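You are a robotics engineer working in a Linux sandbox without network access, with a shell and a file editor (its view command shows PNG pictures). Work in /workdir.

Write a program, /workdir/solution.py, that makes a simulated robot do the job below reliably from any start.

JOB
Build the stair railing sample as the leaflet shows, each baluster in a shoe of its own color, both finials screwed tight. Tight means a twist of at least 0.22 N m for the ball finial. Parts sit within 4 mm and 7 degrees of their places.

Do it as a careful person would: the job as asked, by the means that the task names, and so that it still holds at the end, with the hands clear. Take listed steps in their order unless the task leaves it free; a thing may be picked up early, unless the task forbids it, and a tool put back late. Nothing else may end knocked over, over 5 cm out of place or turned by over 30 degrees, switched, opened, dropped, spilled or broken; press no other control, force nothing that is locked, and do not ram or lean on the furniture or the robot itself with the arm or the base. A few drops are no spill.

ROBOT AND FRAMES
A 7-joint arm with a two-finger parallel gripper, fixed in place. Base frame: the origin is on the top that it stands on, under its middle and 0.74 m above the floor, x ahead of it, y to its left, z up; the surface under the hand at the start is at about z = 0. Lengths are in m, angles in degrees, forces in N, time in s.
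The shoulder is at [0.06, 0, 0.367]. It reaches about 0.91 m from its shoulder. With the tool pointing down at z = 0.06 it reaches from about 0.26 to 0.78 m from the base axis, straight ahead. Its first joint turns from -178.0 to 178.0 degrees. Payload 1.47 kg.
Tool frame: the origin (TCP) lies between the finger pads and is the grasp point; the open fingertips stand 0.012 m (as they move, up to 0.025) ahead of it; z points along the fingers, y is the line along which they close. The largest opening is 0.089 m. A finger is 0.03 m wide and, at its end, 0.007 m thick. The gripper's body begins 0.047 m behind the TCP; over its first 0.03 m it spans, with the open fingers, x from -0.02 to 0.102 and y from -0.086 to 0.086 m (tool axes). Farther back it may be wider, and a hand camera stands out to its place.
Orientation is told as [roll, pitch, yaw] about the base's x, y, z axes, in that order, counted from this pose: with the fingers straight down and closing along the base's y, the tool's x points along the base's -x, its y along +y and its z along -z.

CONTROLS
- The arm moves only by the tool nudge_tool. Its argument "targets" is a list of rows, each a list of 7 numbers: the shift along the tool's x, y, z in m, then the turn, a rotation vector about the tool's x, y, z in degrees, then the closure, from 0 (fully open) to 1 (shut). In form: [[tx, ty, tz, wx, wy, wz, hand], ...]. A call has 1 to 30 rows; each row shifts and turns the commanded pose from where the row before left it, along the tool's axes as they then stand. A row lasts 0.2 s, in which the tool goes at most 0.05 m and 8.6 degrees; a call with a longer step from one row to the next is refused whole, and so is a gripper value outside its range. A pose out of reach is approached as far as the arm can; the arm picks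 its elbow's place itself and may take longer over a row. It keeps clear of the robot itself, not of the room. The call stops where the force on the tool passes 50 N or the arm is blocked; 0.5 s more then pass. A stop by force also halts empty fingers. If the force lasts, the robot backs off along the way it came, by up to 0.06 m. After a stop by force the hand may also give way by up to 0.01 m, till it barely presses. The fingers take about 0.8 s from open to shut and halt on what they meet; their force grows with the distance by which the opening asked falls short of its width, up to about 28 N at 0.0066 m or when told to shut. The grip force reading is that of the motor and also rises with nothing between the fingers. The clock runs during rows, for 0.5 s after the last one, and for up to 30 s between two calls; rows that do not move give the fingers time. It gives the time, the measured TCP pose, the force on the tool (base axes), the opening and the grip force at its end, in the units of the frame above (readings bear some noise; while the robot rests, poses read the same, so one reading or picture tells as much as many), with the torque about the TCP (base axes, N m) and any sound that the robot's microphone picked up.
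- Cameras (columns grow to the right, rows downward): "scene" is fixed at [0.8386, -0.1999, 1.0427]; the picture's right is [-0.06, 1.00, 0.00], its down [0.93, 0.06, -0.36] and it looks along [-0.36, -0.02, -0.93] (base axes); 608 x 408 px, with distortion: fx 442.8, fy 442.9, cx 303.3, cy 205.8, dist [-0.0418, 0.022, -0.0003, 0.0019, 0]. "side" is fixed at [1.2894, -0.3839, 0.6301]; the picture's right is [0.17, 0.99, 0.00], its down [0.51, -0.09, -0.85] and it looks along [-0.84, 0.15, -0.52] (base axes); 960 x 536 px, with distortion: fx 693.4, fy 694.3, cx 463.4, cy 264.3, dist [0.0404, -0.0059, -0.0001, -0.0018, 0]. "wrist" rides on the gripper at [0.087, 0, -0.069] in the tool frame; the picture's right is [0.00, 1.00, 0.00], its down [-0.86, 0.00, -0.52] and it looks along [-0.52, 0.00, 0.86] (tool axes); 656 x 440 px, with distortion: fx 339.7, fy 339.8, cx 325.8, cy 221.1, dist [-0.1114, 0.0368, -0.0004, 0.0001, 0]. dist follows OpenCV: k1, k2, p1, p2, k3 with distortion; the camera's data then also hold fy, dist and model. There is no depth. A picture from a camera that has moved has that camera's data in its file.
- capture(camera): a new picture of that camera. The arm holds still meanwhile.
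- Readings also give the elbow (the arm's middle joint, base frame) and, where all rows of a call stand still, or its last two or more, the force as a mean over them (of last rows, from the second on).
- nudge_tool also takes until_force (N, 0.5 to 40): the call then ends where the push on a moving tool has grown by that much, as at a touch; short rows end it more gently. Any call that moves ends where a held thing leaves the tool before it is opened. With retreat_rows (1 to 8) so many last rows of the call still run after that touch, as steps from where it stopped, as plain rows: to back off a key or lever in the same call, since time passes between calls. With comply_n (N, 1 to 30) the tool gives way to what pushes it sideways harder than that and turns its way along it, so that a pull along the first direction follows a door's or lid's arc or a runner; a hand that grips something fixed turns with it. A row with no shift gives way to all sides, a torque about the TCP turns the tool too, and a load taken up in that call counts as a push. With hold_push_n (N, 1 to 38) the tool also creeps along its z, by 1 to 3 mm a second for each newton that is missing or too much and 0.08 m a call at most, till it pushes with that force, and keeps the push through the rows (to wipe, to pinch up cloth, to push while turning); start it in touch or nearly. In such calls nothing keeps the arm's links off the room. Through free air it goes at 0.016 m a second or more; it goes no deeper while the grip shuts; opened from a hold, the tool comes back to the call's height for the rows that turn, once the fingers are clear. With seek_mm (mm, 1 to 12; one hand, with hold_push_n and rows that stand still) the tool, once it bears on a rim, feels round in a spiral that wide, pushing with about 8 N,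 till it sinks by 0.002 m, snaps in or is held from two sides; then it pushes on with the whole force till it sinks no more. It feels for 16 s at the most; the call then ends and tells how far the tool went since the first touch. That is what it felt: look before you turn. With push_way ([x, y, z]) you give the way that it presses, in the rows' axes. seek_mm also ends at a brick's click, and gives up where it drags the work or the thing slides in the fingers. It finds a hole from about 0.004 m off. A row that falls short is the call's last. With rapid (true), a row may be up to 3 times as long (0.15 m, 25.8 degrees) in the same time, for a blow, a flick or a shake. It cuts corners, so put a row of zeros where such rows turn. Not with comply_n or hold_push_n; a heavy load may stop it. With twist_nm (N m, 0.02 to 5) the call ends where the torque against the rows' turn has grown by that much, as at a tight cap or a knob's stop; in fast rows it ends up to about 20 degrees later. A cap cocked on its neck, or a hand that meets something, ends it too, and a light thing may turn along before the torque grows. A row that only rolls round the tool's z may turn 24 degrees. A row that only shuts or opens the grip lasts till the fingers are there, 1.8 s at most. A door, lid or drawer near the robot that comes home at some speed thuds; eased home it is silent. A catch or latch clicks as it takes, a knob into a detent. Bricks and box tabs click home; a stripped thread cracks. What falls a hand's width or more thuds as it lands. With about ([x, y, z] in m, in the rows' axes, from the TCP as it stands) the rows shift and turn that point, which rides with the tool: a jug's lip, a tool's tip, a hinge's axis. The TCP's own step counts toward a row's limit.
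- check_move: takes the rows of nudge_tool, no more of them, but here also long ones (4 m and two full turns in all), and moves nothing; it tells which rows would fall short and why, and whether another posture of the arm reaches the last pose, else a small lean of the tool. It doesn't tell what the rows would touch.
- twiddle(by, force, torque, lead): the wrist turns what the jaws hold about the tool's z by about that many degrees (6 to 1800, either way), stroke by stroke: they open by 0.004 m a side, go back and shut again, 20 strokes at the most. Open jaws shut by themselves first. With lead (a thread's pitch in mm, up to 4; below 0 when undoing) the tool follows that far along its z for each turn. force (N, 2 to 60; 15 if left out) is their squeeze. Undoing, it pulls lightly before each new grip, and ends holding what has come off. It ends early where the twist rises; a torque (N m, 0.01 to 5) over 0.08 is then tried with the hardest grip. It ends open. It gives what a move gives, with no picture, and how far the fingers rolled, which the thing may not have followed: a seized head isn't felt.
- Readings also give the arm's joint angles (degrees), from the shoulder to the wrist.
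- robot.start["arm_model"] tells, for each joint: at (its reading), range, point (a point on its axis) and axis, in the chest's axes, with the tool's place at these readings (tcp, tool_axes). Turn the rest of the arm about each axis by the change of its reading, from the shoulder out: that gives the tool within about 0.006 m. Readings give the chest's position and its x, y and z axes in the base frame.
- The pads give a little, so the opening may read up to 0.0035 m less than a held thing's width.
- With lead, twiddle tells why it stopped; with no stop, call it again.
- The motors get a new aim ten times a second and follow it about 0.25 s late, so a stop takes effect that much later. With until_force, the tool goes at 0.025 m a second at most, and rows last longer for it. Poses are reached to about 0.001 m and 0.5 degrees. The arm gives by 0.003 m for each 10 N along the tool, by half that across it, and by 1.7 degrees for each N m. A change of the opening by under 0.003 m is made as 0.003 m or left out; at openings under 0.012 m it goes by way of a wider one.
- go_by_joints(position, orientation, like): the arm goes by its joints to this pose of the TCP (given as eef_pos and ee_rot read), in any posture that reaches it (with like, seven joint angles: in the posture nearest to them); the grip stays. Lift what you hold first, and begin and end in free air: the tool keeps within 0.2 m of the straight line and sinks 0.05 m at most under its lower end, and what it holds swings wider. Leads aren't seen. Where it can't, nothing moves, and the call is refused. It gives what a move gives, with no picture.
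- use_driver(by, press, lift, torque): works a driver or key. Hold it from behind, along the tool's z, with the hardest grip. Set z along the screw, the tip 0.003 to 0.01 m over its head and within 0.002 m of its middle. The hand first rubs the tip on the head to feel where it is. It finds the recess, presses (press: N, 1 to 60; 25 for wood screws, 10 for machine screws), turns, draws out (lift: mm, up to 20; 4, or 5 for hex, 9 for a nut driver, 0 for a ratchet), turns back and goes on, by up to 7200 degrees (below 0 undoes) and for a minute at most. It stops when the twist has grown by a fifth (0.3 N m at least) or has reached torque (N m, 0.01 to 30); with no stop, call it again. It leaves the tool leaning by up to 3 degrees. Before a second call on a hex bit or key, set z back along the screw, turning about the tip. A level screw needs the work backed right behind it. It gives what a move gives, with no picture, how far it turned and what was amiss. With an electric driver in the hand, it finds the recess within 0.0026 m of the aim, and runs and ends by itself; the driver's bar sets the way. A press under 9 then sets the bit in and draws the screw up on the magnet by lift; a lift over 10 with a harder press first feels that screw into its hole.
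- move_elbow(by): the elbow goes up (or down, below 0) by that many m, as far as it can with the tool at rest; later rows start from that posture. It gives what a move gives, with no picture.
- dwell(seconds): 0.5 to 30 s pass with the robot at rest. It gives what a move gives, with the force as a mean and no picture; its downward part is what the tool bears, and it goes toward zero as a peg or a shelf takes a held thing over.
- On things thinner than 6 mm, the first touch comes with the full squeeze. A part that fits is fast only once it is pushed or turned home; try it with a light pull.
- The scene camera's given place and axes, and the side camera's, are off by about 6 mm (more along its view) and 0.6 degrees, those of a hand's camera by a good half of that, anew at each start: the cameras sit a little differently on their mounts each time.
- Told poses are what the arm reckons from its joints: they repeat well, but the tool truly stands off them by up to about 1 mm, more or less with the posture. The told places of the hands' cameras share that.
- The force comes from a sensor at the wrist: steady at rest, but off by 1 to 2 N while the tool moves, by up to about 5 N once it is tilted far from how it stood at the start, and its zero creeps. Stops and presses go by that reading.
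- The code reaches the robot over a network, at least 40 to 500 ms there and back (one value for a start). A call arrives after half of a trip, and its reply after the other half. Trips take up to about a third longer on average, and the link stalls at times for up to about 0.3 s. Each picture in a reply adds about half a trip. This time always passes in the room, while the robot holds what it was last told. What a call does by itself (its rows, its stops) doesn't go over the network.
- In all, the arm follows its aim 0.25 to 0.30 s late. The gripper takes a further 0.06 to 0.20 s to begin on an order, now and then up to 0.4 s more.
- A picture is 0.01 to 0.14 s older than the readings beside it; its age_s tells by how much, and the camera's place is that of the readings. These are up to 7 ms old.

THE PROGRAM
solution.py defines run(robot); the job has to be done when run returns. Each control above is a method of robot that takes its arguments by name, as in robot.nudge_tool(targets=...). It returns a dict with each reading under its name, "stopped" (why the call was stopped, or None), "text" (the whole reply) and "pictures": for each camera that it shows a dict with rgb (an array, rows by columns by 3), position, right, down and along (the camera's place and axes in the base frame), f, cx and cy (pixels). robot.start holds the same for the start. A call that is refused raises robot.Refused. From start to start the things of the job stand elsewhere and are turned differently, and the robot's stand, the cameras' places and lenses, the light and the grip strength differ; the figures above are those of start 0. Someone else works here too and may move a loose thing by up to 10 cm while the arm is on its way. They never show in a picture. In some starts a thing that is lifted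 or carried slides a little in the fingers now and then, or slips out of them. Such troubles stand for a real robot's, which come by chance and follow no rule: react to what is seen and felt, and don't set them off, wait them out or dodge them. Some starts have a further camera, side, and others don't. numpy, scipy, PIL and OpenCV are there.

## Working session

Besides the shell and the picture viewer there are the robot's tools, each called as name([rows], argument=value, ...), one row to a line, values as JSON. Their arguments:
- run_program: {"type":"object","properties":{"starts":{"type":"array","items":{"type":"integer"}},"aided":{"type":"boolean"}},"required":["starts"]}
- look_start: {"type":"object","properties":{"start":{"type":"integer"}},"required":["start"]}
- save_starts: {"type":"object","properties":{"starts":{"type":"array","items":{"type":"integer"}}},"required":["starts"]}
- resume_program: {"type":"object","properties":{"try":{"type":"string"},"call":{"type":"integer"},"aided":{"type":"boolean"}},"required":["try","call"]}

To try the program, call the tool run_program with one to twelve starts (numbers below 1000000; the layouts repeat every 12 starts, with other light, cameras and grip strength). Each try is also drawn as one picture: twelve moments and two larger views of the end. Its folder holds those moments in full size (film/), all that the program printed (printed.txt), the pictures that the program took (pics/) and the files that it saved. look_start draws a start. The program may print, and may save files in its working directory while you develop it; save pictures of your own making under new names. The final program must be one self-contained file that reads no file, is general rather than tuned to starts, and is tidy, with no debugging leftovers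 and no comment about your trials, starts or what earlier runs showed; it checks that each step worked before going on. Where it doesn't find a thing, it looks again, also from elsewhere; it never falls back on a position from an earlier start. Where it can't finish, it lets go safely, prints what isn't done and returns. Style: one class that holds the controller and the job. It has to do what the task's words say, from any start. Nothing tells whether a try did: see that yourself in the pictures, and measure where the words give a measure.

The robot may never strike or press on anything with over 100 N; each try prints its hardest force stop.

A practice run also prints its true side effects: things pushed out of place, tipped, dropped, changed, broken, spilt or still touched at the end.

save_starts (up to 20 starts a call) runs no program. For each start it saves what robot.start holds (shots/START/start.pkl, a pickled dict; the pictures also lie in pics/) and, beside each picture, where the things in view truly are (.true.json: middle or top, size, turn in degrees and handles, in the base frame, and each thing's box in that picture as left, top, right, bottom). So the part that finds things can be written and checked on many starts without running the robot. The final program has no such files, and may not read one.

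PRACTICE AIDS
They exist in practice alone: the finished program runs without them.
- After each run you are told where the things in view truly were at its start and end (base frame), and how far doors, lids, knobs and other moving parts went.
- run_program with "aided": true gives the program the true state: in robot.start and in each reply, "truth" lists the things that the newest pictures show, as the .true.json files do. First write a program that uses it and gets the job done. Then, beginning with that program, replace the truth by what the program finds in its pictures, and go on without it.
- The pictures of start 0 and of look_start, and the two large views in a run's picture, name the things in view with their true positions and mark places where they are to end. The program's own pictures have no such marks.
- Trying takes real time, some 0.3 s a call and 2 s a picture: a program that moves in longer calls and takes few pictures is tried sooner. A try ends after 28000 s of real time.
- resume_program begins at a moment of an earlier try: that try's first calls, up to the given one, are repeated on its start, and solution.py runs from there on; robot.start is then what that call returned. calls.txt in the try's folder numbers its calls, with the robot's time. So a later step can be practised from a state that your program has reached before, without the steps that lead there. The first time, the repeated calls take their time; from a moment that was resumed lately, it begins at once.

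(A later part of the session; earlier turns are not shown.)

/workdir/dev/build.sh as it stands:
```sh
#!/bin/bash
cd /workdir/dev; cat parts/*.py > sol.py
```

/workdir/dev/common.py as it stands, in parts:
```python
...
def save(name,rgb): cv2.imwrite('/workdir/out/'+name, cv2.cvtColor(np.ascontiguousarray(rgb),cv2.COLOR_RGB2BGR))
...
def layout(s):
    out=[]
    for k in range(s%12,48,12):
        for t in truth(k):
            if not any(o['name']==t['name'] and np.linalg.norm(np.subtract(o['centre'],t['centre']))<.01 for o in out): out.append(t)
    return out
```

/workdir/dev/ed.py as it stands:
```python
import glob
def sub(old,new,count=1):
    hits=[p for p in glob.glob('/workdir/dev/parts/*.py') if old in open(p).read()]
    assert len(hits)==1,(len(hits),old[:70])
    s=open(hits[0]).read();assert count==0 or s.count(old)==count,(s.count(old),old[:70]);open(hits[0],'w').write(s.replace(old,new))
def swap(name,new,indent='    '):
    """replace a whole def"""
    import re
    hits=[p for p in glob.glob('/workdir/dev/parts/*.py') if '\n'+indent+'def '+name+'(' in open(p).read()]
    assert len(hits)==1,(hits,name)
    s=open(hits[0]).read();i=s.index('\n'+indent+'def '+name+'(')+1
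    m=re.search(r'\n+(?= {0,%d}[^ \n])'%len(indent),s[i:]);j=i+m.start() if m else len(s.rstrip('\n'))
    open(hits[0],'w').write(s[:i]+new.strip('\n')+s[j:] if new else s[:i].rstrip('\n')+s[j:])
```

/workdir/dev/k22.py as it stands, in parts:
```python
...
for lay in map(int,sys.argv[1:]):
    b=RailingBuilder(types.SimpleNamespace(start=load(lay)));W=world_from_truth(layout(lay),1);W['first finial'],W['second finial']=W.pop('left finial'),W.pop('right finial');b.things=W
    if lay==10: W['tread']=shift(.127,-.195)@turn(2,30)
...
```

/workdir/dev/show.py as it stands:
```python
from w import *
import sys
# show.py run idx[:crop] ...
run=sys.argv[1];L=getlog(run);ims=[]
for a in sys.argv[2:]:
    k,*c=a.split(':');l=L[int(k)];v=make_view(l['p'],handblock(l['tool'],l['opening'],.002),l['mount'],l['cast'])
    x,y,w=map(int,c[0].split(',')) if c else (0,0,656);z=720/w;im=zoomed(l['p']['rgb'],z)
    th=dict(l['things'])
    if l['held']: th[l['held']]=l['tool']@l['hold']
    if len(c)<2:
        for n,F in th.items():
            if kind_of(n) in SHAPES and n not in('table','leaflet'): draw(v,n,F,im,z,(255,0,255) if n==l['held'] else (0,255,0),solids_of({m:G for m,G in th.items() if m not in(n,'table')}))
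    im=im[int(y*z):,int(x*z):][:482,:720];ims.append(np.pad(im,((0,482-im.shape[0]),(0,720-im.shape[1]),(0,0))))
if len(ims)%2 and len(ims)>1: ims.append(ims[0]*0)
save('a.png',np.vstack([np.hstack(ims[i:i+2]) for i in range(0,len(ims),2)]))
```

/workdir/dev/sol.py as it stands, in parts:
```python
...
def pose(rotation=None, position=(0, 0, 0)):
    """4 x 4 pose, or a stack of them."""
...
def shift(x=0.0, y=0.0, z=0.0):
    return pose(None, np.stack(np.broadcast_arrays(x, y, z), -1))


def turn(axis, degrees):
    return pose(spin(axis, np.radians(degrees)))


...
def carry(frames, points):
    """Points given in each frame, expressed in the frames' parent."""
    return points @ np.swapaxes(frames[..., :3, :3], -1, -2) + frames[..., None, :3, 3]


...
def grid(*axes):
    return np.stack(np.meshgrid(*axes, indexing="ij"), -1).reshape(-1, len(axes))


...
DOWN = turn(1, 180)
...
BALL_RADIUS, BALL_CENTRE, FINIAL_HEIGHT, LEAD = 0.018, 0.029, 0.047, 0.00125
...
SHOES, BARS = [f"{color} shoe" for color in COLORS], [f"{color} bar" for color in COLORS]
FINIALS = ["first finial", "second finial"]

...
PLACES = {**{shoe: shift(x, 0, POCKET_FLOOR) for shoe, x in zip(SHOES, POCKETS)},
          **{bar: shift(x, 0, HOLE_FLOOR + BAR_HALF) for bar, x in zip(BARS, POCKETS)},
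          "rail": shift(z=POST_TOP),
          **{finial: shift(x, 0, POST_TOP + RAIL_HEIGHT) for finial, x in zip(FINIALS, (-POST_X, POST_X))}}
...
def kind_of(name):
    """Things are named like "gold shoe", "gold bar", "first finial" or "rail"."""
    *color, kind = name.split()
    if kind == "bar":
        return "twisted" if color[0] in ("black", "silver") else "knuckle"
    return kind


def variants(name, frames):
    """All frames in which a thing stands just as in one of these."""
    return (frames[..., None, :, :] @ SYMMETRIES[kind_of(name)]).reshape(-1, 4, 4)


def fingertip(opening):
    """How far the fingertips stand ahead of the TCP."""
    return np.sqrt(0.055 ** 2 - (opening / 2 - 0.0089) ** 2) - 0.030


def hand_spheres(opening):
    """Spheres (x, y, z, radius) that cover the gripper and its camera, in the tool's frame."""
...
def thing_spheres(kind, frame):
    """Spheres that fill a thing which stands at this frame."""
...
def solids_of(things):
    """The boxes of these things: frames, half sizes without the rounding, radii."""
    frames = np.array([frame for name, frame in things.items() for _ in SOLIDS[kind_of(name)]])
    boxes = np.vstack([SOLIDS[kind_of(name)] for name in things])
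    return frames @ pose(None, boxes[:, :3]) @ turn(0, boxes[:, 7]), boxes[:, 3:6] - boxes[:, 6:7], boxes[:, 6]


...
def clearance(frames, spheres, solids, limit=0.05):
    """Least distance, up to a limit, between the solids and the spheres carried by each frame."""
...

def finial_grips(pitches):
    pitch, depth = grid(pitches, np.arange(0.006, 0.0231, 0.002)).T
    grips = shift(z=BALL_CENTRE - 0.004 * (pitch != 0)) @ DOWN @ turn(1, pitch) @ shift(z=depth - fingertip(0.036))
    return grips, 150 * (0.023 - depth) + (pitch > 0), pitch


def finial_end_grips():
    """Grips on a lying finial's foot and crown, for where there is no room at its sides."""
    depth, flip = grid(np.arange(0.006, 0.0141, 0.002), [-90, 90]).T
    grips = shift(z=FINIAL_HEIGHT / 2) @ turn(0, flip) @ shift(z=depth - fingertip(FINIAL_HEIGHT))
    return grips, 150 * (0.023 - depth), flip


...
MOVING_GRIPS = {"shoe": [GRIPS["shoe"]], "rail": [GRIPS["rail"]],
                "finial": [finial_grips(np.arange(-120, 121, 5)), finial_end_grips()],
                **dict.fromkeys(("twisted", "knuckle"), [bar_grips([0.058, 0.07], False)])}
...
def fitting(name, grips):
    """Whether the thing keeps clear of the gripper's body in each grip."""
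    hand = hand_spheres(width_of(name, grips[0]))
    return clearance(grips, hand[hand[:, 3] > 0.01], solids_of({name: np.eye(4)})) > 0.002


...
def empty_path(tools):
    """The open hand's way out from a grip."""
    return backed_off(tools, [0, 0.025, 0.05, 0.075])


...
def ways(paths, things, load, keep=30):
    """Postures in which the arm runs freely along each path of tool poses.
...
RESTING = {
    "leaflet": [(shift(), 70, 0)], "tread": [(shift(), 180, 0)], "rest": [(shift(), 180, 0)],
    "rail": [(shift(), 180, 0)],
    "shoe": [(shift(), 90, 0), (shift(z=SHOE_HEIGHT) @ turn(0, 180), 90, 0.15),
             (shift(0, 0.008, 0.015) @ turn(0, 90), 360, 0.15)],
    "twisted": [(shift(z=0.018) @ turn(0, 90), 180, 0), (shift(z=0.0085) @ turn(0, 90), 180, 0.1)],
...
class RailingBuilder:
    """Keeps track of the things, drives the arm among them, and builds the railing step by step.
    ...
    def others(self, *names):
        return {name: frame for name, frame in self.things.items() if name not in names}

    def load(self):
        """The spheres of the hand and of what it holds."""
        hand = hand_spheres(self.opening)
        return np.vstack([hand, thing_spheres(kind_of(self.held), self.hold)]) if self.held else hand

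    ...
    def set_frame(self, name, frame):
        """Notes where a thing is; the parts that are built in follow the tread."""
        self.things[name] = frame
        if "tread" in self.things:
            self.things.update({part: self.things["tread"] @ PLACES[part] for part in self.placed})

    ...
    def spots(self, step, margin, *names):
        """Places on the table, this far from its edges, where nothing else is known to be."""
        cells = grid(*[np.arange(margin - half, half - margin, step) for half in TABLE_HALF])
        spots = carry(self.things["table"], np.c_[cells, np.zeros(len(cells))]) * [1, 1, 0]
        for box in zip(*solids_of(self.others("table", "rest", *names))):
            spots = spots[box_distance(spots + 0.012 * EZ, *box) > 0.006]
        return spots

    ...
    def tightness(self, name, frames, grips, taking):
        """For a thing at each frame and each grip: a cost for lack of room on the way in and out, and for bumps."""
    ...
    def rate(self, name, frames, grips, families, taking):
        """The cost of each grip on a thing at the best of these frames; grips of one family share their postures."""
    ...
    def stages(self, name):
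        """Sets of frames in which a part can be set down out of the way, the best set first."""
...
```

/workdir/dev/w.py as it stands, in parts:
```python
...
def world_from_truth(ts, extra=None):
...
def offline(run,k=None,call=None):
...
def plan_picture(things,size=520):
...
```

```bash
cd /workdir/dev; sed -n '1,470p' parts/50_vision.py
```

```text
# ---------------------------------------------------------------- what the things look like

def loft(rings, sides=4, x=0.0, y=0.0):
    """A surface through rings (half length, half width, height[, twist]) listed up the outside."""
    rings = np.array([(*ring, 0)[:4] for ring in rings], float)
    angle = (np.arange(sides + 1) + 0.5) * 2 * np.pi / sides
    corners = np.c_[np.cos(angle), np.sin(angle)] * (np.sqrt(2) if sides == 4 else 1)
    return carry(shift(x, y, rings[:, 2]) @ turn(2, rings[:, 3]),
                 np.dstack([corners * rings[:, None, :2], np.zeros((len(rings), sides + 1))]))


def even(*rings):
    """Rings as long as they are wide, from (half width, height) in mm."""
    return [(half / 1000, half / 1000, z / 1000, *wind) for half, z, *wind in rings]


def rounded(half_x, half_y, z, radius, angles):
    return [(half_x - radius * (1 - np.cos(a)), half_y - radius * (1 - np.cos(a)), z + radius * np.sin(a))
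            for a in np.radians(angles)]


def sampled(colored, plain, spacing):
    """Edge points with the normals of both faces, points of the colored faces, and all triangles.

    The spacing (mm, for each axis) is wider along a long thing, so that its ends count as much as its sides.
    """
    edges, triangles = [], []
    for mesh in colored + plain:
        a, b, c, d = mesh[:-1, :-1], mesh[:-1, 1:], mesh[1:, 1:], mesh[1:, :-1]
        normals = unit(np.cross(c - a, d - b))
        triangles.append(np.concatenate([np.stack(t, 2).reshape(-1, 3, 3) for t in ((a, b, c), (a, c, d))]))
        for crease in ((a[1:], b[1:], normals[:-1], normals[1:]), (a, d, np.roll(normals, 1, 1), normals)):
            for start, end, one, other in np.stack(crease, 2).reshape(-1, 4, 3):
                count = int(np.ceil(norm(1000 * (end - start) / spacing) - 0.3)) if one @ other < 0.9995 else 0
                edges += [(start + (end - start) * (k + 1) / (count + 1), one, other) for k in range(count)]
    rng = np.random.default_rng(0)
    skin = np.concatenate(triangles[:len(colored)])
    areas = np.cross(skin[:, 1] - skin[:, 0], skin[:, 2] - skin[:, 0])
    picks = rng.choice(len(skin), 160, p=norm(areas, axis=1) / norm(areas, axis=1).sum())
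    faces = np.einsum("nk,nkd->nd", rng.dirichlet([2, 2, 2], len(picks)), skin[picks])
    return SimpleNamespace(edges=rng.permutation(np.array(edges)), faces=np.stack([faces, unit(areas[picks])], 1),
                           triangles=np.concatenate(triangles))


def build_shapes():
    arc = np.linspace(0, 90, 5)
    slab = [(0.175, 0.055, 0.004)] + rounded(0.175, 0.055, 0.025, 0.005, arc) + [(0.17, 0.02, TREAD_TOP)]
    pockets = [loft(even((27, 30), (15.5, 30), (15.5, 27), (6.6, 27), (6.6, 10)), x=x) for x in POCKETS]
    posts = [loft(rings, sides, x) for x in (-POST_X, POST_X) for rings, sides in (
        (even((20, 65), (20, 155), (19, 156), (0, 156)), 4), (even((4, 156), (4, 194)), 16))]
    shoe = even((6.6, 0), (15, 0), (15, 12.5), (10.5, 20), (8.5, 20), (6.6, 18), (6.6, 0), (15, 0))
    twisted = even((0, -78, -180), (6, -78, -180), *[(6, z, 4.5 * z) for z in np.arange(-40, 41, 2.5)],
                   (6, 78, 180), (0, 78, 180))
    half = [(11.5, 4.5), (6.5, 12.5), (8.2, 15), (8.2, 19), (6, 22), (6, 78), (0, 78)]
    knuckle = even(*[(w, -z) for w, z in half[::-1]], *half)
    rail = ([(0.165, 0, 0)] + rounded(0.17, 0.024, 0.005, 0.005, arc - 90)
            + rounded(0.17, 0.024, 0.023, 0.005, arc) + [(0.165, 0.006, RAIL_HEIGHT)])
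    bores = [loft(even((7, 28), (4.6, 28), (4.6, 0), (7, 0)), 12, x) for x in (-POST_X, POST_X)]
    ball = [(18 * np.cos(a), 29 + 18 * np.sin(a)) for a in np.radians(np.linspace(-54, 90, 13))]
    finial = even((0, 0), (17, 0), (17, 10.5), *ball)
    battens = [loft([(0.1, 0.007, 0), (0.1, 0.007, 0.011), (0.1, 0, 0.011)], y=y) for y in (-0.055, 0.055)]
    ties = [loft([(0.006, 0.048, 0), (0.006, 0.048, 0.004), (0, 0.048, 0.004)], x=x) for x in (-0.05, 0.05)]
    board = carry(shift(0, -0.029, 0.1325) @ turn(0, LEAFLET_SLOPE),
                  loft([(0.21, 0.1485, -0.003), (0.21, 0.1485, 0), (0.19, 0.13, 0)]))
    top = loft([(*TABLE_HALF, -0.002), (*TABLE_HALF, 0), (*(TABLE_HALF - 0.1), 0)])
    return {"tread": sampled([loft(slab)], pockets + posts, 5), "shoe": sampled([loft(shoe)], [], 2.5),
            "twisted": sampled([loft(twisted)], [], (1.6, 1.6, 4)),
            "knuckle": sampled([loft(knuckle)], [], (1.6, 1.6, 4)),
            "rail": sampled([loft(rail)], bores, (14, 2, 3)), "finial": sampled([loft(finial, 24)], [], 5),
            "rest": sampled(battens + ties, [], (7, 4, 4)), "leaflet": sampled([board], [], 15),
            "table": sampled([top], [], 20)}


SHAPES = build_shapes()

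# How each thing can lie on a flat top, the degrees through which its heading ranges, and how unusual that is.
RESTING = {
    "leaflet": [(shift(), 70, 0)], "tread": [(shift(), 180, 0)], "rest": [(shift(), 180, 0)],
    "rail": [(shift(), 180, 0)],
    "shoe": [(shift(), 90, 0), (shift(z=SHOE_HEIGHT) @ turn(0, 180), 90, 0.15),
             (shift(0, 0.008, 0.015) @ turn(0, 90), 360, 0.15)],
    "twisted": [(shift(z=0.018) @ turn(0, 90), 180, 0), (shift(z=0.0085) @ turn(0, 90), 180, 0.1)],
    "knuckle": [(shift(z=0.018) @ turn(0, 90), 180, 0), (shift(z=0.0115) @ turn(0, 90), 180, 0.1)],
    "finial": [(shift(0, 0.024, 0.017) @ turn(0, 88), 360, 0), (shift(), 1, 0.05)],
}


# ---------------------------------------------------------------- pictures

def tints(rgb, cast=None):
    """Log red/green, log green/blue and log brightness, counted from the grey of the table."""
    light = np.log(cv2.GaussianBlur(rgb.astype(np.float32), (0, 0), 0.7) + 6)
    tint = np.dstack([light[..., 0] - light[..., 1], light[..., 1] - light[..., 2], light.mean(2)])
    pixels = cv2.blur(tint, (9, 9))[::4, ::4].reshape(-1, 3)
    pixels = pixels[pixels[:, 2] > np.median(pixels[:, 2]) - 0.45]
    warmth = pixels[:, 0] + pixels[:, 1]
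    grey = np.median(pixels[warmth < np.percentile(warmth, 20)], 0)
    if cast is not None:
        grey[:2] = cast
    return tint - grey, grey[:2]


def ramp(value, low, high):
    return np.clip((value - low) / (high - low), 0, 1)


def color_map(view, name):
    """How much each pixel looks like this thing, from 0 to 1."""
    color = name.split()[0] if name.split()[0] in COLORS + ("table", "leaflet") else "wood"
    if color not in view.colors:
        view.colors[color] = color_share(view.tint, color)
    return view.colors[color]


def color_share(tint, color):
    red, yellow, light = np.moveaxis(tint, 2, 0)
    strength, hue = np.hypot(red, yellow), np.degrees(np.arctan2(yellow, red))
    vivid = ramp(strength, 0.2, 0.32)
    if color == "black":
        return ramp(light, -0.5, -0.9) * ramp(strength, 0.3, 0.2)
    if color == "silver":
        ground = cv2.morphologyEx(cv2.blur(light, (5, 5)), cv2.MORPH_OPEN, np.ones((45, 45)))
        return ramp(strength, 0.22, 0.12) * ramp(light, -0.8, -0.5) * (0.45 + 0.55 * ramp(light - ground, 0.08, 0.25))
    if color == "gold":
        return vivid * ramp(hue, 60, 68)
    if color == "copper":
        return vivid * ramp(hue, 49, 43)
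    if color == "table":
        return ramp(red + yellow, 0.15, 0.07) * ramp(np.abs(light), 0.6, 0.4)
    if color == "leaflet":
        lettering = cv2.blur(ramp(np.abs(light - cv2.blur(light, (5, 5))), 0.025, 0.06), (11, 11))
        return np.maximum(ramp(lettering, 0.05, 0.3) * ramp(light, -0.3, 0), ramp(light, 0.2, 0.5))
    return ramp(strength, 0.16, 0.28) * ramp(hue, 42, 47) * ramp(hue, 68, 62)


def whole_picture(rgb):
    return np.pad(np.ones(np.subtract(rgb.shape[:2], 2), np.uint8), 1)


def make_view(picture, blockers, mount=np.eye(4), cast=None):
    """A picture with its camera, its edge maps, and a mask without the robot (spheres in the base frame)."""
    rgb = cv2.GaussianBlur(picture["rgb"].astype(np.float32), (0, 0), 0.6)
    dx, dy = (cv2.Sobel(rgb, cv2.CV_32F, *order, scale=1 / 8) for order in ((1, 0), (0, 1)))
    xx, xy, yy = (dx * dx).mean(2), (dx * dy).mean(2), (dy * dy).mean(2)
    view = SimpleNamespace(
        rgb=rgb, grain=cv2.GaussianBlur(np.dstack([xx - yy, 2 * xy]) / (xx + yy + 12)[..., None], (0, 0), 0.8),
        camera=pose(np.array([picture[axis] for axis in ("right", "down", "along")]).T, picture["position"]) @ mount,
        focal=np.array([picture["f"], picture.get("fy", picture["f"])]), colors={},
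        centre=np.array([picture["cx"], picture["cy"]]), dist=picture.get("dist", [0] * 5), open=whole_picture(rgb))
    view.tint, view.cast = tints(picture["rgb"], cast)
    for *middle, radius in blockers:
        depth = (middle - view.camera[:3, 3]) @ view.camera[:3, 2]
        if depth > radius + 0.01:
            ball = project(view, middle + radius * unit(grid(*[[-1, -0.4, 0.4, 1]] * 3)))
            cv2.fillConvexPoly(view.open, cv2.convexHull(np.int32(ball)), 0)
    view.open = cv2.erode(view.open, np.ones((7, 7), np.uint8))
    return view


def project(view, points, camera=None):
    camera = view.camera if camera is None else camera
    local = (points - camera[:3, 3]) @ camera[:3, :3]
    depth = np.maximum(local[..., 2], 1e-4)
    x, y = np.clip(local[..., 0] / depth, -1.6, 1.6), np.clip(local[..., 1] / depth, -1.6, 1.6)
    k1, k2, p1, p2, k3 = view.dist
    r2 = x * x + y * y
    stretch = 1 + r2 * (k1 + r2 * (k2 + r2 * k3)) + 2 * (p1 * y + p2 * x)
    return np.stack([x * stretch + p2 * r2, y * stretch + p1 * r2], -1) * view.focal + view.centre


def read(image, pixels):
    return image[np.clip(pixels[..., 1] + 0.5, 0, image.shape[0] - 1).astype(int),
                 np.clip(pixels[..., 0] + 0.5, 0, image.shape[1] - 1).astype(int)]


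def hidden(eyes, points, solids):
    """Whether a solid stands between eye and point."""
    points, eyes = np.broadcast_arrays(points, eyes)
    starts, ways = np.float32(points.reshape(-1, 3).T), np.float32((eyes - points).reshape(-1, 3).T)
    blocked = np.zeros(starts.shape[1], bool)
    for frame, half, radius in zip(np.float32(solids[0]), np.float32(solids[1]), np.float32(solids[2])):
        pace = 1 / (frame[:3, :3].T @ ways + 1e-9)
        middle, spread = frame[:3, :3].T @ (frame[:3, 3:] - starts) * pace, (half + 0.8 * radius)[:, None] * abs(pace)
        enter, leave = (middle - spread).max(0), (middle + spread).min(0)
        blocked |= (enter < leave) & (leave > 0.015) & (enter < 1)
    return blocked.reshape(points.shape[:-1])


def self_hidden(shape, eye, points):
    """Whether a thing's own surface hides points of it, all in its frame."""
    corner, one, other = shape.triangles[:, 0], *np.moveaxis(shape.triangles[:, 1:] - shape.triangles[:, :1], 1, 0)
    rays, start = unit(points - eye), eye - corner
    scale = rays @ np.cross(other, one).T
    scale[np.abs(scale) < 1e-14] = 1e-14
    u, v = rays @ np.cross(other, start).T / scale, rays @ np.cross(start, one).T / scale
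    reach = (other * np.cross(start, one)).sum(1) / scale
    short = (reach > 0) & (reach < norm(points - eye, axis=1)[:, None] - 0.004)
    return ((u > 0) & (v > 0) & (u + v < 1) & short).any(1)


def outline(edges, eyes):
    """For each eye: which edges show, which of them are silhouettes, and the way across each."""
    point, one, other = edges[:, 0], edges[:, 1], edges[:, 2]
    sight = unit(eyes[..., None, :] - point)
    front, behind = dot(sight, one) > 0, dot(sight, other) > 0
    sharp, outward = dot(one, other) < 0.9, one + other
    across = np.cross(np.where(sharp[:, None], np.cross(one, other), np.cross(sight, outward)), sight)
    across = unit(across) * np.where(dot(across, outward) < 0, -1, 1)[..., None]
    return (front != behind) | (sharp & front), front != behind, across


def thinned(shape, count):
    """The shape with so few samples that about this many edge points show at once."""
    showing = outline(shape.edges, np.array([0.11, 0.23, 0.4]))[0].mean()
    return SimpleNamespace(edges=shape.edges[:int(count / showing)], faces=shape.faces[:count])


def in_view(view, points, solids):
    """The pixels of these points, and whether each of them shows."""
    pixels = project(view, points)
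    return pixels, read(view.open, pixels) * (solids is None or ~hidden(view.camera[:3, 3], points, solids))


def ripple(view, frames, solids):
    """For each pose of a twisted bar: how much of the shading along it follows the twist, and the points seen."""
    along = np.arange(-0.0375, 0.04, 0.005)
    side = unit(np.cross(frames[:, :3, 2], frames[:, :3, 3] - view.camera[:3, 3]))[:, None]
    lines = np.stack([carry(frames, along[:, None] * EZ) + off * side for off in (-0.005, -0.002, 0.002, 0.005)], 1)
    pixels, seen = in_view(view, lines, solids)
    light, count = read(view.tint[..., 2], pixels) * seen, seen.sum(2)
    light = light - seen * (light.sum(2) / np.maximum(count, 1))[..., None]
    wave = 2 * np.abs(light @ np.exp(2j * np.pi * along / TWIST_PERIOD)) ** 2 / np.maximum(count, 12)
    return count, (wave.sum(1) / ((light ** 2).sum((1, 2)) + 0.06))[:, None]


def evidence(view, name, frames, shape, solids):
    """For each pose: sums and counts for edges that agree, color inside and outside, a twist, and edges in view."""
    color, eyes = color_map(view, name), carry(inv(frames), view.camera[None, :3, 3])[:, 0]
    shown, rim, across = outline(shape.edges, eyes)
    (at, seen), (spots, lit) = (in_view(view, carry(frames, part[:, 0]), solids) for part in (shape.edges, shape.faces))
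    normal = unit(project(view, carry(frames, shape.edges[:, 0] + 1e-4 * across)) - at)
    seen, lit = seen * shown, lit * (dot(eyes[:, None] - shape.faces[:, 0], shape.faces[:, 1]) > 0)
    pattern = ripple(view, frames, solids) if kind_of(name) == "twisted" else (lit, 0)
    grain, (nx, ny) = read(view.grain, at), np.moveaxis(normal, -1, 0)
    aligned = grain[..., 0] * (nx * nx - ny * ny) + grain[..., 1] * 2 * nx * ny
    inner, outer = read(color, spots), read(color, at + 4 * normal)
    cues = (seen, aligned), (lit, inner), (seen * rim, outer), pattern, (shown, seen)
    return np.array([((weights * values).sum(1), weights.sum(1)) for weights, values in cues])


def agreement(views, name, frames, shapes, solids):
    """For each pose of a thing: how well it explains the pictures (about 1.5 if it does), its share in view,
    and how surely it is more than a patch of that color."""
    sums, share, fitted = np.zeros((5, 2, len(frames))), np.zeros(len(frames)), len(frames) == 1
    for view, shape in zip(views, shapes):
        size, middles = np.array(view.open.shape[::-1]), frames[:, :3, 3]
        inside = np.flatnonzero((np.abs(project(view, middles) - size / 2) < size * (9 if fitted else 0.75)).all(1))
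        for part in np.array_split(inside, len(inside) // 500 + 1):
            found = evidence(view, name, frames[part], shape, solids)
            sums[..., part] += found / np.maximum(norm(middles[part] - view.camera[:3, 3], axis=1), 0.2) ** 2
            share[part] = np.maximum(share[part], found[4, 0] / (found[4, 1] + 1))
    edges, inner, outer, pattern, _ = sums[:, 0] / (sums[:, 1] + 5)
    agreed = 1.5 * edges + inner - 0.7 * outer
    if kind_of(name) == "twisted":
        return agreed + edges + 0.3 * pattern, share, ramp(pattern, 0.05, 0.55)
    small = kind_of(name) in ("shoe", "finial")
    return agreed, share, ramp(edges, 0.1, 0.45) if fitted and small else np.ones(len(frames))


def likeness(agreed, share, distinct):
    """In a search, an agreement counts in full only for a distinct thing that is mostly in view."""
    return agreed * np.minimum(share / 0.7, 1) * distinct


def search(score, spots, lying, step, degrees):
    """The pose that scores best, from each way of lying at each spot, narrowed down in rounds."""
    places, lying = np.repeat(spots, len(lying), 0), np.tile(lying, (len(spots), 1, 1))
    scores = score(pose(None, places) @ lying, 30)
    rng = np.random.default_rng(0)
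    for keep, reach in ((150, 0.5), (40, 0.35), (20, 0.2), (10, 0.1)):
        best = np.repeat(np.argsort(-scores)[:keep], 10)
        jitter = reach * rng.normal(size=(len(best), 3)) * (np.arange(len(best)) % 10 > 0)[:, None]
        places, lying = places[best] + jitter * [step, step, 0], turn(2, degrees * jitter[:, 2]) @ lying[best]
        scores = score(pose(None, places) @ lying, 100)
    best = np.argmax(scores)
    return pose(None, places[best]) @ lying[best]


def find_table(views):
    """The table's frame, with y towards the wall: grey ends at its front and ends, and goes on at its back."""
    half_x, half_y = TABLE_HALF
    rim = np.array([(x, -half_y, 0, 0, -1, 0) for x in np.linspace(-0.55, 0.55, 12)]
                   + [(side * half_x, y, 0, side, 0, 0) for side in (-1, 1) for y in np.linspace(-0.3, 0.2, 6)])
    back = np.array([(x, half_y + 0.06, 0) for x in np.linspace(-0.55, 0.55, 12)])

    def score(frames, count):
        total = 0
        for view in views:
            grey = (color_map(view, "table") - 0.5) * view.open
            for width in (0.05,) if count < 50 else (0.008, 0.025, 0.06):
                inner, outer = (read(grey, project(view, carry(frames, rim[:, :3] + way * rim[:, 3:])))
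                                for way in (-width, width))
                total = total + np.minimum(inner, -outer).sum(1) + 0.3 * (inner - outer).sum(1)
            total = total + 0.3 * read(grey, project(view, carry(frames, back))).sum(1)
        return total

    spots = np.c_[grid(*[np.arange(-0.7, 0.71, 0.05)] * 2), np.zeros(29 * 29)]
    return search(score, spots, turn(2, np.arange(0, 360, 6)), 0.05, 6)


def edge_offsets(view, at, normal, reach):
    """How far along its normal each point lies from a strong edge nearby, and that edge's weight."""
    steps = np.arange(-reach - 1, reach + 1.01, 0.25)
    lines = np.float32([(at + side * normal[:, ::-1] * [-1, 1])[:, None] + steps[:, None] * normal[:, None]
                        for side in (-0.7, 0, 0.7)])
    profile = np.mean([cv2.remap(view.rgb, line[..., 0], line[..., 1], cv2.INTER_CUBIC) for line in lines], 0)
    slope, steps = norm(profile[:, 4:] - profile[:, :-4], axis=2), steps[3:-3]
    before, here, after = slope[:, :-2], slope[:, 1:-1], slope[:, 2:]
    peaks = np.where((here >= before) & (here >= after), here, 0)
    best = np.arange(len(at)), (np.sqrt(peaks) * np.exp(-0.5 * (steps / reach) ** 2)).argmax(1)
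    bend = np.minimum(before[best] - 2 * here[best] + after[best], -1e-6)
    return steps[best[1]] + 0.25 * np.clip(0.5 * (before[best] - after[best]) / bend, -1, 1), ramp(peaks[best], 3, 15)


def fit(views, name, frame, about, slack, solids, mount_slack=np.zeros(6), reaches=(5, 3, 2, 1.5, 1.5)):
    """Lays a thing's edges on those in the pictures.

    The thing may shift along and turn about the axes of `about` by some `slack`, and the camera
    on its mount by some `mount_slack`. Returns the thing's pose and the mount's correction.
    """
    shape, scale, values = SHAPES[kind_of(name)], np.r_[slack, mount_slack], np.zeros(12)

    def poses(values):
        return about @ twist(values[:6] * scale[:6]) @ inv(about) @ frame, twist(values[6:] * scale[6:])

    for reach in reaches:
        now, mount = poses(values)
        rows, offsets, weights = [np.eye(12)], [-values], [np.ones(12)]
        for view in views:
            camera = view.camera @ mount
            eye = carry(inv(now), camera[None, :3, 3])[0]
            shown, _, across = outline(shape.edges, eye)
            points, across = shape.edges[shown, 0], across[shown]
            at = project(view, carry(now, points), camera)
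            normal = unit(project(view, carry(now, points + 1e-4 * across), camera) - at)
            good = (read(view.open, at + reach * normal) * read(view.open, at - reach * normal) > 0)
            good &= ~hidden(camera[:3, 3], carry(now, points), solids) & ~self_hidden(shape, eye, points)
            if not good.any():
                continue
            points, at, normal = points[good], at[good], normal[good]
            moved = [poses(values + 1e-3 * change) for change in np.eye(12)]
            rows.append(np.stack([((project(view, carry(thing, points), view.camera @ seat) - at) * normal).sum(1)
                                  for thing, seat in moved], 1) * 1e3)
            offset, weight = edge_offsets(view, at, normal, reach)
            offsets.append(offset)
            weights.append(weight)
        rows, offsets, weights = np.vstack(rows), np.concatenate(offsets), np.concatenate(weights)
        change = np.zeros(12)
        for tolerance in reach * np.array([1, 0.6, 0.4, 0.3, 0.3]):
            trust = weights / (1 + ((offsets - rows @ change) / tolerance) ** 2)
            trust[:12] = 1
            change = np.linalg.solve(rows.T * trust @ rows, rows.T * trust @ offsets)
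        values = values + change
    return poses(values)


# For each kind: the spacing of the search, the height of its colored middle, and that patch's radius.
SEARCH = {"leaflet": (0.02, 0.13, 0.1), "tread": (0.012, 0.03, 0.045),
          "rail": (0.012, 0.025, 0.02), "rest": (0.008, 0.01, 0.065), "twisted": (0.006, 0.018, 0.006),
          "knuckle": (0.006, 0.018, 0.008), "shoe": (0.005, 0.012, 0.012), "finial": (0.006, 0.018, 0.014)}
# How far a fit may shift and turn a thing that lies on a top, is held, or is seen from close by.
ON_TOP = np.array([0.004, 0.004, 0, 0, 0, 0.06])
IN_HAND = np.array([0.002, 0.0005, 0.002, 0.005, 0.03, 0.005])
CLOSE_BY = np.array([0.003, 0.003, 0.001, 0.012, 0.012, 0.02])
# How far a held thing is sought from where it last sat: across and along the line of sight, and in degrees.
SLIDES = {"shoe": (0.007, 0.004, 30), "finial": (0.007, 0.004, 25), "rail": (0, 0, 15)}


def middle_of(name, frame):
    return pose(None, carry(frame, SOLIDS[kind_of(name)][:1, :3])[0])


def match(views, name, frame, solids):
    """The agreement and share in view of a thing in one pose, without the parts that it hides itself."""
    shape, shapes = SHAPES[kind_of(name)], []
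    for view in views:
        eye = carry(inv(frame), view.camera[None, :3, 3])[0]
        edges = shape.edges[outline(shape.edges, eye)[0]]
        shapes.append(SimpleNamespace(edges=edges[~self_hidden(shape, eye, edges[:, 0])],
                                      faces=shape.faces[~self_hidden(shape, eye, shape.faces[:, 0])]))
    return np.ravel(agreement(views, name, frame[None], shapes, solids))


def uncovered(view, solids):
    """The view without the parts that these solids cover."""
    mask = view.open.copy()
    for frame, half, radius in zip(*solids):
        corners = carry(frame, grid(*[np.linspace(-1, 1, 4)] * 3) * (half + 0.8 * radius))
        corners = corners[(corners - view.camera[:3, 3]) @ view.camera[:3, 2] > 0.03]
        if len(corners):
            cv2.fillConvexPoly(mask, cv2.convexHull(np.int32(project(view, corners))), 0)
    return SimpleNamespace(**{**vars(view), "open": mask})


def detect(views, name, spots, solids, restings):
    """Seeks a thing, lying in one of these ways, at the spots that show its color. Returns likeness and pose."""
    kind, masked = kind_of(name), [uncovered(view, solids) for view in views]
    step, height, radius = SEARCH[kind]
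    patch = np.c_[radius * grid(*[np.linspace(-0.8, 0.8, 5)] * 2), np.full(25, height)]
    if len(spots) > 300:
        colored, seen = np.zeros((2, len(spots)))
        for view in masked:
            pixels = project(view, spots[:, None] + patch)
            shown = read(view.open, pixels)
            colored, seen = colored + (read(color_map(view, name), pixels) * shown).sum(1), seen + shown.sum(1)
        share = colored / (seen + 5)
        spots = spots[np.argsort(-share)[:min((share > 0.1).sum(), 1500 if kind == "shoe" else 500)]]
    else:
        masked = views
    shapes = {count: [thinned(SHAPES[kind], count)] * len(views) for count in (30, 100)}
    degrees = min(np.degrees(1.3 * step / np.abs(shapes[30][0].faces[:, 0]).max()), 20)
    core = thing_spheres(kind, np.eye(4))

    def score(frames, count):
        if count == 30:
            return likeness(*agreement(masked, name, frames, shapes[count], None))
        overlapping = clearance(frames, core, solids, 0) < -0.003
        return likeness(*agreement(views, name, frames, shapes[count], solids)) - overlapping

    found = [(0, None)]
    for resting, span, doubt in restings if len(spots) else ():
        frame = search(score, spots, turn(2, np.arange(-span / 2, span / 2, degrees)) @ resting, step, degrees)
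        frame = fit(views, name, frame, middle_of(name, frame), ON_TOP * step / 0.006, solids)[0]
        found.append((likeness(*match(views, name, frame, solids)) - doubt, frame))
    return max(found, key=lambda one: one[0])


def detect_held(view, name, frame, tool, solids):
    """Where a held thing's edges show, which was last at this frame but may have slid between the fingers."""
    views = [SimpleNamespace(**{**vars(view), "open": whole_picture(view.rgb), "tint": 0 * view.tint, "colors": {}})]
    kind, middle = kind_of(name), middle_of(name, frame)[:3, 3]
    across = unit(np.cross(tool[:3, 1], middle - view.camera[:3, 3]))
    about = pose(np.c_[across, tool[:3, 1], np.cross(across, tool[:3, 1])], middle)
    x, z, angle = np.unique(grid(np.linspace(-1, 1, 29), [-1, 0, 1], np.linspace(-1, 1, 21)) * SLIDES[kind], axis=0).T
    frames = about @ shift(x, 0, z) @ turn(1, angle) @ inv(about) @ frame
    doubt = 0.09 + 0.009 * np.abs(angle)
    best = np.argmax(agreement(views, name, frames, [thinned(SHAPES[kind], 100)], solids)[0] - doubt)
    found = [fit(views, name, start, about, IN_HAND, solids)[0] for start in (frame, frames[best])]
    stayed, slid = (match(views, name, one, solids)[0] for one in found)
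    return found[int(slid > stayed + doubt[best])]


def detect_tip(views, name, frame, tool):
    """Where a held bar hangs, which may have swung: between these pictures, only what lies past its tip changes."""
    view = views[-1]
    pivot = min(carry(frame, np.outer([-0.068, 0.068], EZ)), key=lambda point: norm(point - tool[:3, 3]))
    about = pose(tool[:3, :3], pivot)
    frames = about @ turn(1, np.arange(-12, 30, 0.2)) @ inv(about) @ frame
    last_rows = project(view, carry(frames, SHAPES[kind_of(name)].edges[:, 0]))[..., 1].max(1)
    column = int(project(view, pivot)[0])
    change = np.ptp([np.log(one.rgb[:, column - 4:column + 5] + 30) for one in views], axis=0).mean((1, 2))
    changed = np.flatnonzero(np.convolve(change > 0.35, np.ones(4), "valid") == 4)
    changed = changed[(changed > last_rows.min() - 3) & (changed < last_rows.max())]
    if not len(changed):
        return frame
    row = changed[0] - 1.5 + np.argmax(np.diff(change[changed[0] - 2:changed[0] + 5]))
    if row < last_rows.min() + 3:
        raise RuntimeError(f"the {name} has swung far in the fingers")
    return frames[np.argmax(last_rows < row)]
```

```bash
cd /workdir/dev; python3 show.py 031_start58 5 6 7 8
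```

```text
(no output)
```

View /workdir/out/a.png

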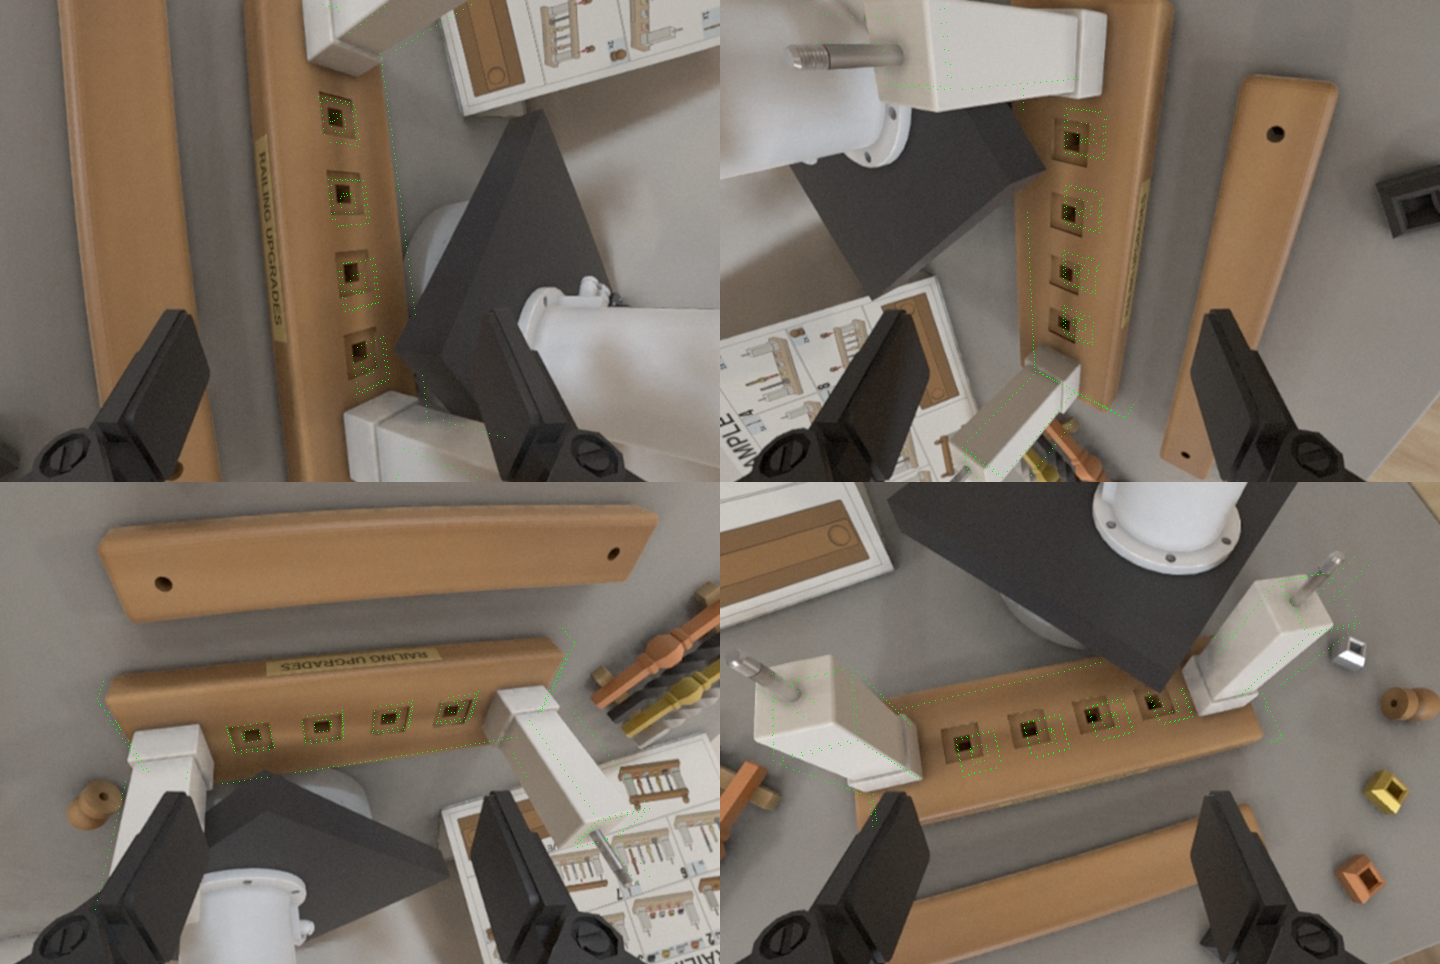

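```bash
cd /workdir/dev; grep -h "INSTALL" ../runs/031_start53/log.txt | tail -9 | head -1; cat > k24.py <<'E'
from w import *
import sol
for run,call,n in (('031_start53',504,FINIALS[0]),('031_start51',730,FINIALS[1])):
    b,L=offline(run,call=call);F=b.things[n];print(F[:3,3],F[:3,2])
    for g,c,f in MOVING_GRIPS['finial']:
        V=variants(n,F);t=b.tightness(n,V,g,True);r=b.rate(n,V,g,f,True)
        i,j=np.nonzero(np.isfinite(t))
        print('tight',np.unique(f[j]),np.unique((V[i]@g[j])[:,:3,2].round(1),axis=0).tolist()[:12]);print('rate',np.unique(f[np.isfinite(r)]),r.min())
    print([len(s) for s in b.stages(n)])
E
python3 k24.py; cat parts/20_kin.py | head -50
```

```text
INSTALL first finial call 504 cpu 137
[ 0.168 -0.014  0.017] [-0.868  0.494  0.035]
tight [] []
rate [] inf
tight [] []
rate [] inf
[2, 2, 3, 5, 2, 2, 3, 0]
[0.138 0.042 0.017] [-0.19  -0.981  0.035]
tight [] []
rate [] inf
tight [] []
rate [] inf
[2, 2, 3, 5, 2, 2, 3, 2]

# ---------------------------------------------------------------- the arm

DOWN = turn(1, 180)
SHOULDER = np.array([0.06, 0.0, 0.367])
UPPER_ARM = np.array([0.0525, 0.0, 0.293])
FOREARM = np.array([-0.0775, 0.0, 0.3425])
WRIST_TO_TCP = np.array([-0.076, 0.0, 0.2468])
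JOINT_RANGE = np.radians([[-175, 175], [-116, 118], [-175, 175], [-3, 181],
                          [-175, 175], [-95, 178], [-175, 175]])


def forward(joints):
    """Tool poses and the frames of the seven links for a stack of postures."""
    rotation, origin, links = np.eye(3), SHOULDER, []
    for i, offset in enumerate((0, 0, 0, UPPER_ARM, FOREARM, 0, WRIST_TO_TCP)):
        if np.ndim(offset):
            origin = origin + rotation @ offset
        rotation = rotation @ spin(1 if i % 2 else 2, joints[..., i])
        links.append(pose(rotation, origin))
    return links[-1] @ turn(2, 180), links


def jacobian(links):
    """Tool velocity per joint rate; turns count with a lever of 0.3 m."""
    tcp = links[-1][..., :3, 3]
    columns = []
    for i, link in enumerate(links):
        axis = link[..., :3, 1 if i % 2 else 2]
        columns.append(np.concatenate([np.cross(axis, tcp - link[..., :3, 3]), 0.3 * axis], -1))
    return np.stack(columns, -1)


def postures(tools, step=6.0):
    """All postures that reach each tool pose, sampled over the last joint: (pose index, joints)."""
    q7 = np.radians(np.arange(-168, 169, step))
    index = np.repeat(np.arange(len(tools)), 2 * len(q7))
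    side = np.tile(np.repeat([1.0, -1.0], len(q7)), len(tools))
    q7 = np.tile(q7, 2 * len(tools))
    r6 = tools[index, :3, :3] @ spin(2, -q7 - np.pi)
    span = tools[index, :3, 3] - r6 @ WRIST_TO_TCP - SHOULDER
    upper, fore = norm(UPPER_ARM), norm(FOREARM)
    bend = ((span ** 2).sum(1) - upper ** 2 - fore ** 2) / (2 * upper * fore)
    q4 = np.arccos(np.clip(bend, -1, 1)) + np.arcsin(UPPER_ARM[0] / upper) - np.arcsin(FOREARM[0] / fore)
    seen = spin(1, -q4) @ UPPER_ARM + FOREARM
    y6 = r6[:, :, 1]
    flat = span - (span * y6).sum(1, keepdims=True) * y6
    cos = seen[:, 2] / np.maximum(norm(flat, axis=1), 1e-9)
    sin = side * np.sqrt(np.clip(1 - cos ** 2, 0, 1))
    z4 = cos[:, None] * unit(flat) + sin[:, None] * np.cross(y6, unit(flat))
```

```bash
cd /workdir/dev; cp -r parts parts_031; python3 - <<'E'
from ed import *
swap('finial_grips','''def finial_grips(pitches, offsets=(0,)):
    """Grips on the sides of a finial's ball; with the pads set off, the hand can come in at a flat angle."""
    pitch, depth, across = grid(pitches, np.arange(0.006, 0.0231, 0.002), offsets).T
    grips = shift(z=BALL_CENTRE - 0.004 * (pitch != 0)) @ DOWN @ turn(1, pitch) @ shift(across, 0, depth - fingertip(0.036))
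    return grips, 150 * (0.023 - depth + np.abs(across)) + (pitch > 0), pitch
''','')
swap('finial_end_grips','''def finial_end_grips():
    """Grips on a lying finial's foot and crown, for where there is no room at its sides."""
    depth, flip, across = grid(np.arange(0.006, 0.0141, 0.002), [-90, 90], [0, -0.006, 0.006]).T
    grips = shift(z=FINIAL_HEIGHT / 2) @ turn(0, flip) @ shift(across, 0, depth - fingertip(FINIAL_HEIGHT))
    return grips, 150 * (0.023 - depth + np.abs(across)), flip
''','')
sub('''[finial_grips(np.arange(-120, 121, 5)), finial_end_grips()],''','''[finial_grips(np.arange(-120, 121, 5)), finial_end_grips(),
                           finial_grips(np.arange(-175, 180, 10), (-0.006, 0.006))],''')
E
sh build.sh; cat > k25.py <<'E'
from w import *
import sol,time,sys,types
n=sys.argv[1].replace('_',' ');ims=[]
for lay in map(int,sys.argv[2:]):
    b=RailingBuilder(types.SimpleNamespace(start=load(lay)));W=world_from_truth(layout(lay),1);W['first finial'],W['second finial']=W.pop('left finial'),W.pop('right finial');b.things=W
    if lay==10: W['tread']=shift(.127,-.195)@turn(2,30);W['rail']=shift(.069,-.472)@turn(2,60)
    if 'finial' in n: b.placed=list(PLACES)[:9]
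    b.set_frame('tread',W['tread']);del W[n];im=plan_picture(W);Fi=inv(W['table'])
    rng=np.random.default_rng(1);k=kind_of(n);S=solids_of(b.others('table'));body=thing_spheres(k,np.eye(4))
    sp=b.spots(.005,.03);sp=sp[(norm(sp[:,:2],axis=1)<.7)];sp=sp[rng.choice(len(sp),6000)]
    F=pose(None,sp)@turn(2,rng.uniform(0,360,len(sp)))@np.array([RESTING[k][i][0] for i in rng.choice([0,0,0,1] if k=='finial' else [0,1,2],len(sp))])
    c=clearance(F,body,S);F=F[(c>0)&(c<.03)][:110];bad=0
    for f in F:
        W[n]=f;ok=None
        for i,(g,c,fam) in enumerate(MOVING_GRIPS[k]):
            m=fitting(n,g)
            if np.isfinite(b.rate(n,variants(n,f),g[m],fam[m],True)).any(): ok=i;break
        P=carry(Fi@f,np.array([[0,0,.0],[0,0,.029 if k=='finial' else .01]]));p=np.int32(np.c_[260+P[:,0]*420,170-P[:,1]*420]).tolist()
        col=(255,0,0) if ok is None else [(0,200,0),(0,120,255),(200,0,200),(0,0,0)][ok];bad+=ok is None
        cv2.circle(im,p[1],3,col,-1);cv2.line(im,p[0],p[1],col)
    print(lay,bad,len(F));ims.append(im)
save('g_%s.png'%k,np.hstack(ims))
E
(time OMP_NUM_THREADS=1 python3 k25.py first_finial 5 11 &  OMP_NUM_THREADS=1 python3 k25.py gold_shoe 5 11; wait); python3 -c "
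import cv2,numpy as np
cv2.imwrite('/workdir/out/a.png',np.vstack([cv2.imread('/workdir/out/g_%s.png'%k) for k in('finial','shoe')]))"
```

```text
5 26 110
11 39 110
5 25 110
11 41 110
real	1m0.496s
user	0m58.450s
sys	0m1.881s
```

View /workdir/out/a.png

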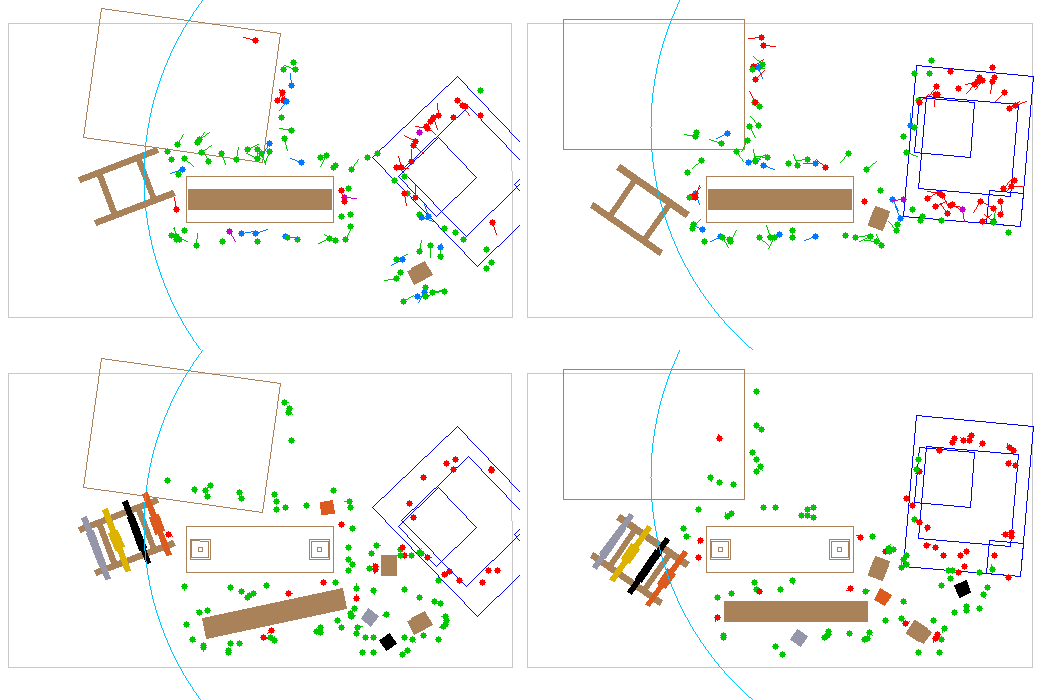

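```bash
cd /workdir/dev; cat > k26.py <<'E'
from w import *
import sol,time,sys,types
W={'stand':np.eye(4),'table':shift(0,2,0)};S=solids_of(W)
az,tilt,ac,dp=grid(np.arange(0,360,15),np.r_[-85:-10:10,15:86:5],[-.006,0,.006],[.002,.006]).T
G=shift(z=.018)@turn(2,az)@DOWN@turn(1,tilt)@shift(ac,0,dp-fingertip(.036));H=hand_spheres(.052)
G=G[clearance(G,H,solids_of({'table':W['table']}))>.0015]
for y in np.arange(.24,-.17,-.02):
    row=''
    for x in np.arange(-.02,.19,.01):
        if np.hypot(x,y-.04)<.127: row+=' ';continue
        P=empty_path(shift(x,y)@G);ok=clearance(P,H,S).min(1)>.003
        if not ok.any(): row+='#';continue
        i,j,c=ways(P[ok][::3],W,H,6);row+='.' if len(i) else 'a'
    print('%5.2f'%y,row)
E
OMP_NUM_THREADS=2 python3 k26.py
```

```text
 0.24 .....................
 0.22 .....................
 0.20 .....................
 0.18 .....................
 0.16        ..............
 0.14           #..........
 0.12             .........
 0.10               .......
 0.08                ......
 0.06                ......
 0.04                ......
 0.02                ......
 0.00                ......
-0.02               .......
-0.04             .........
-0.06           #..........
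-0.08        ..............
-0.10 .....................
-0.12 .....................
-0.14 .....................
-0.16 .....................
```

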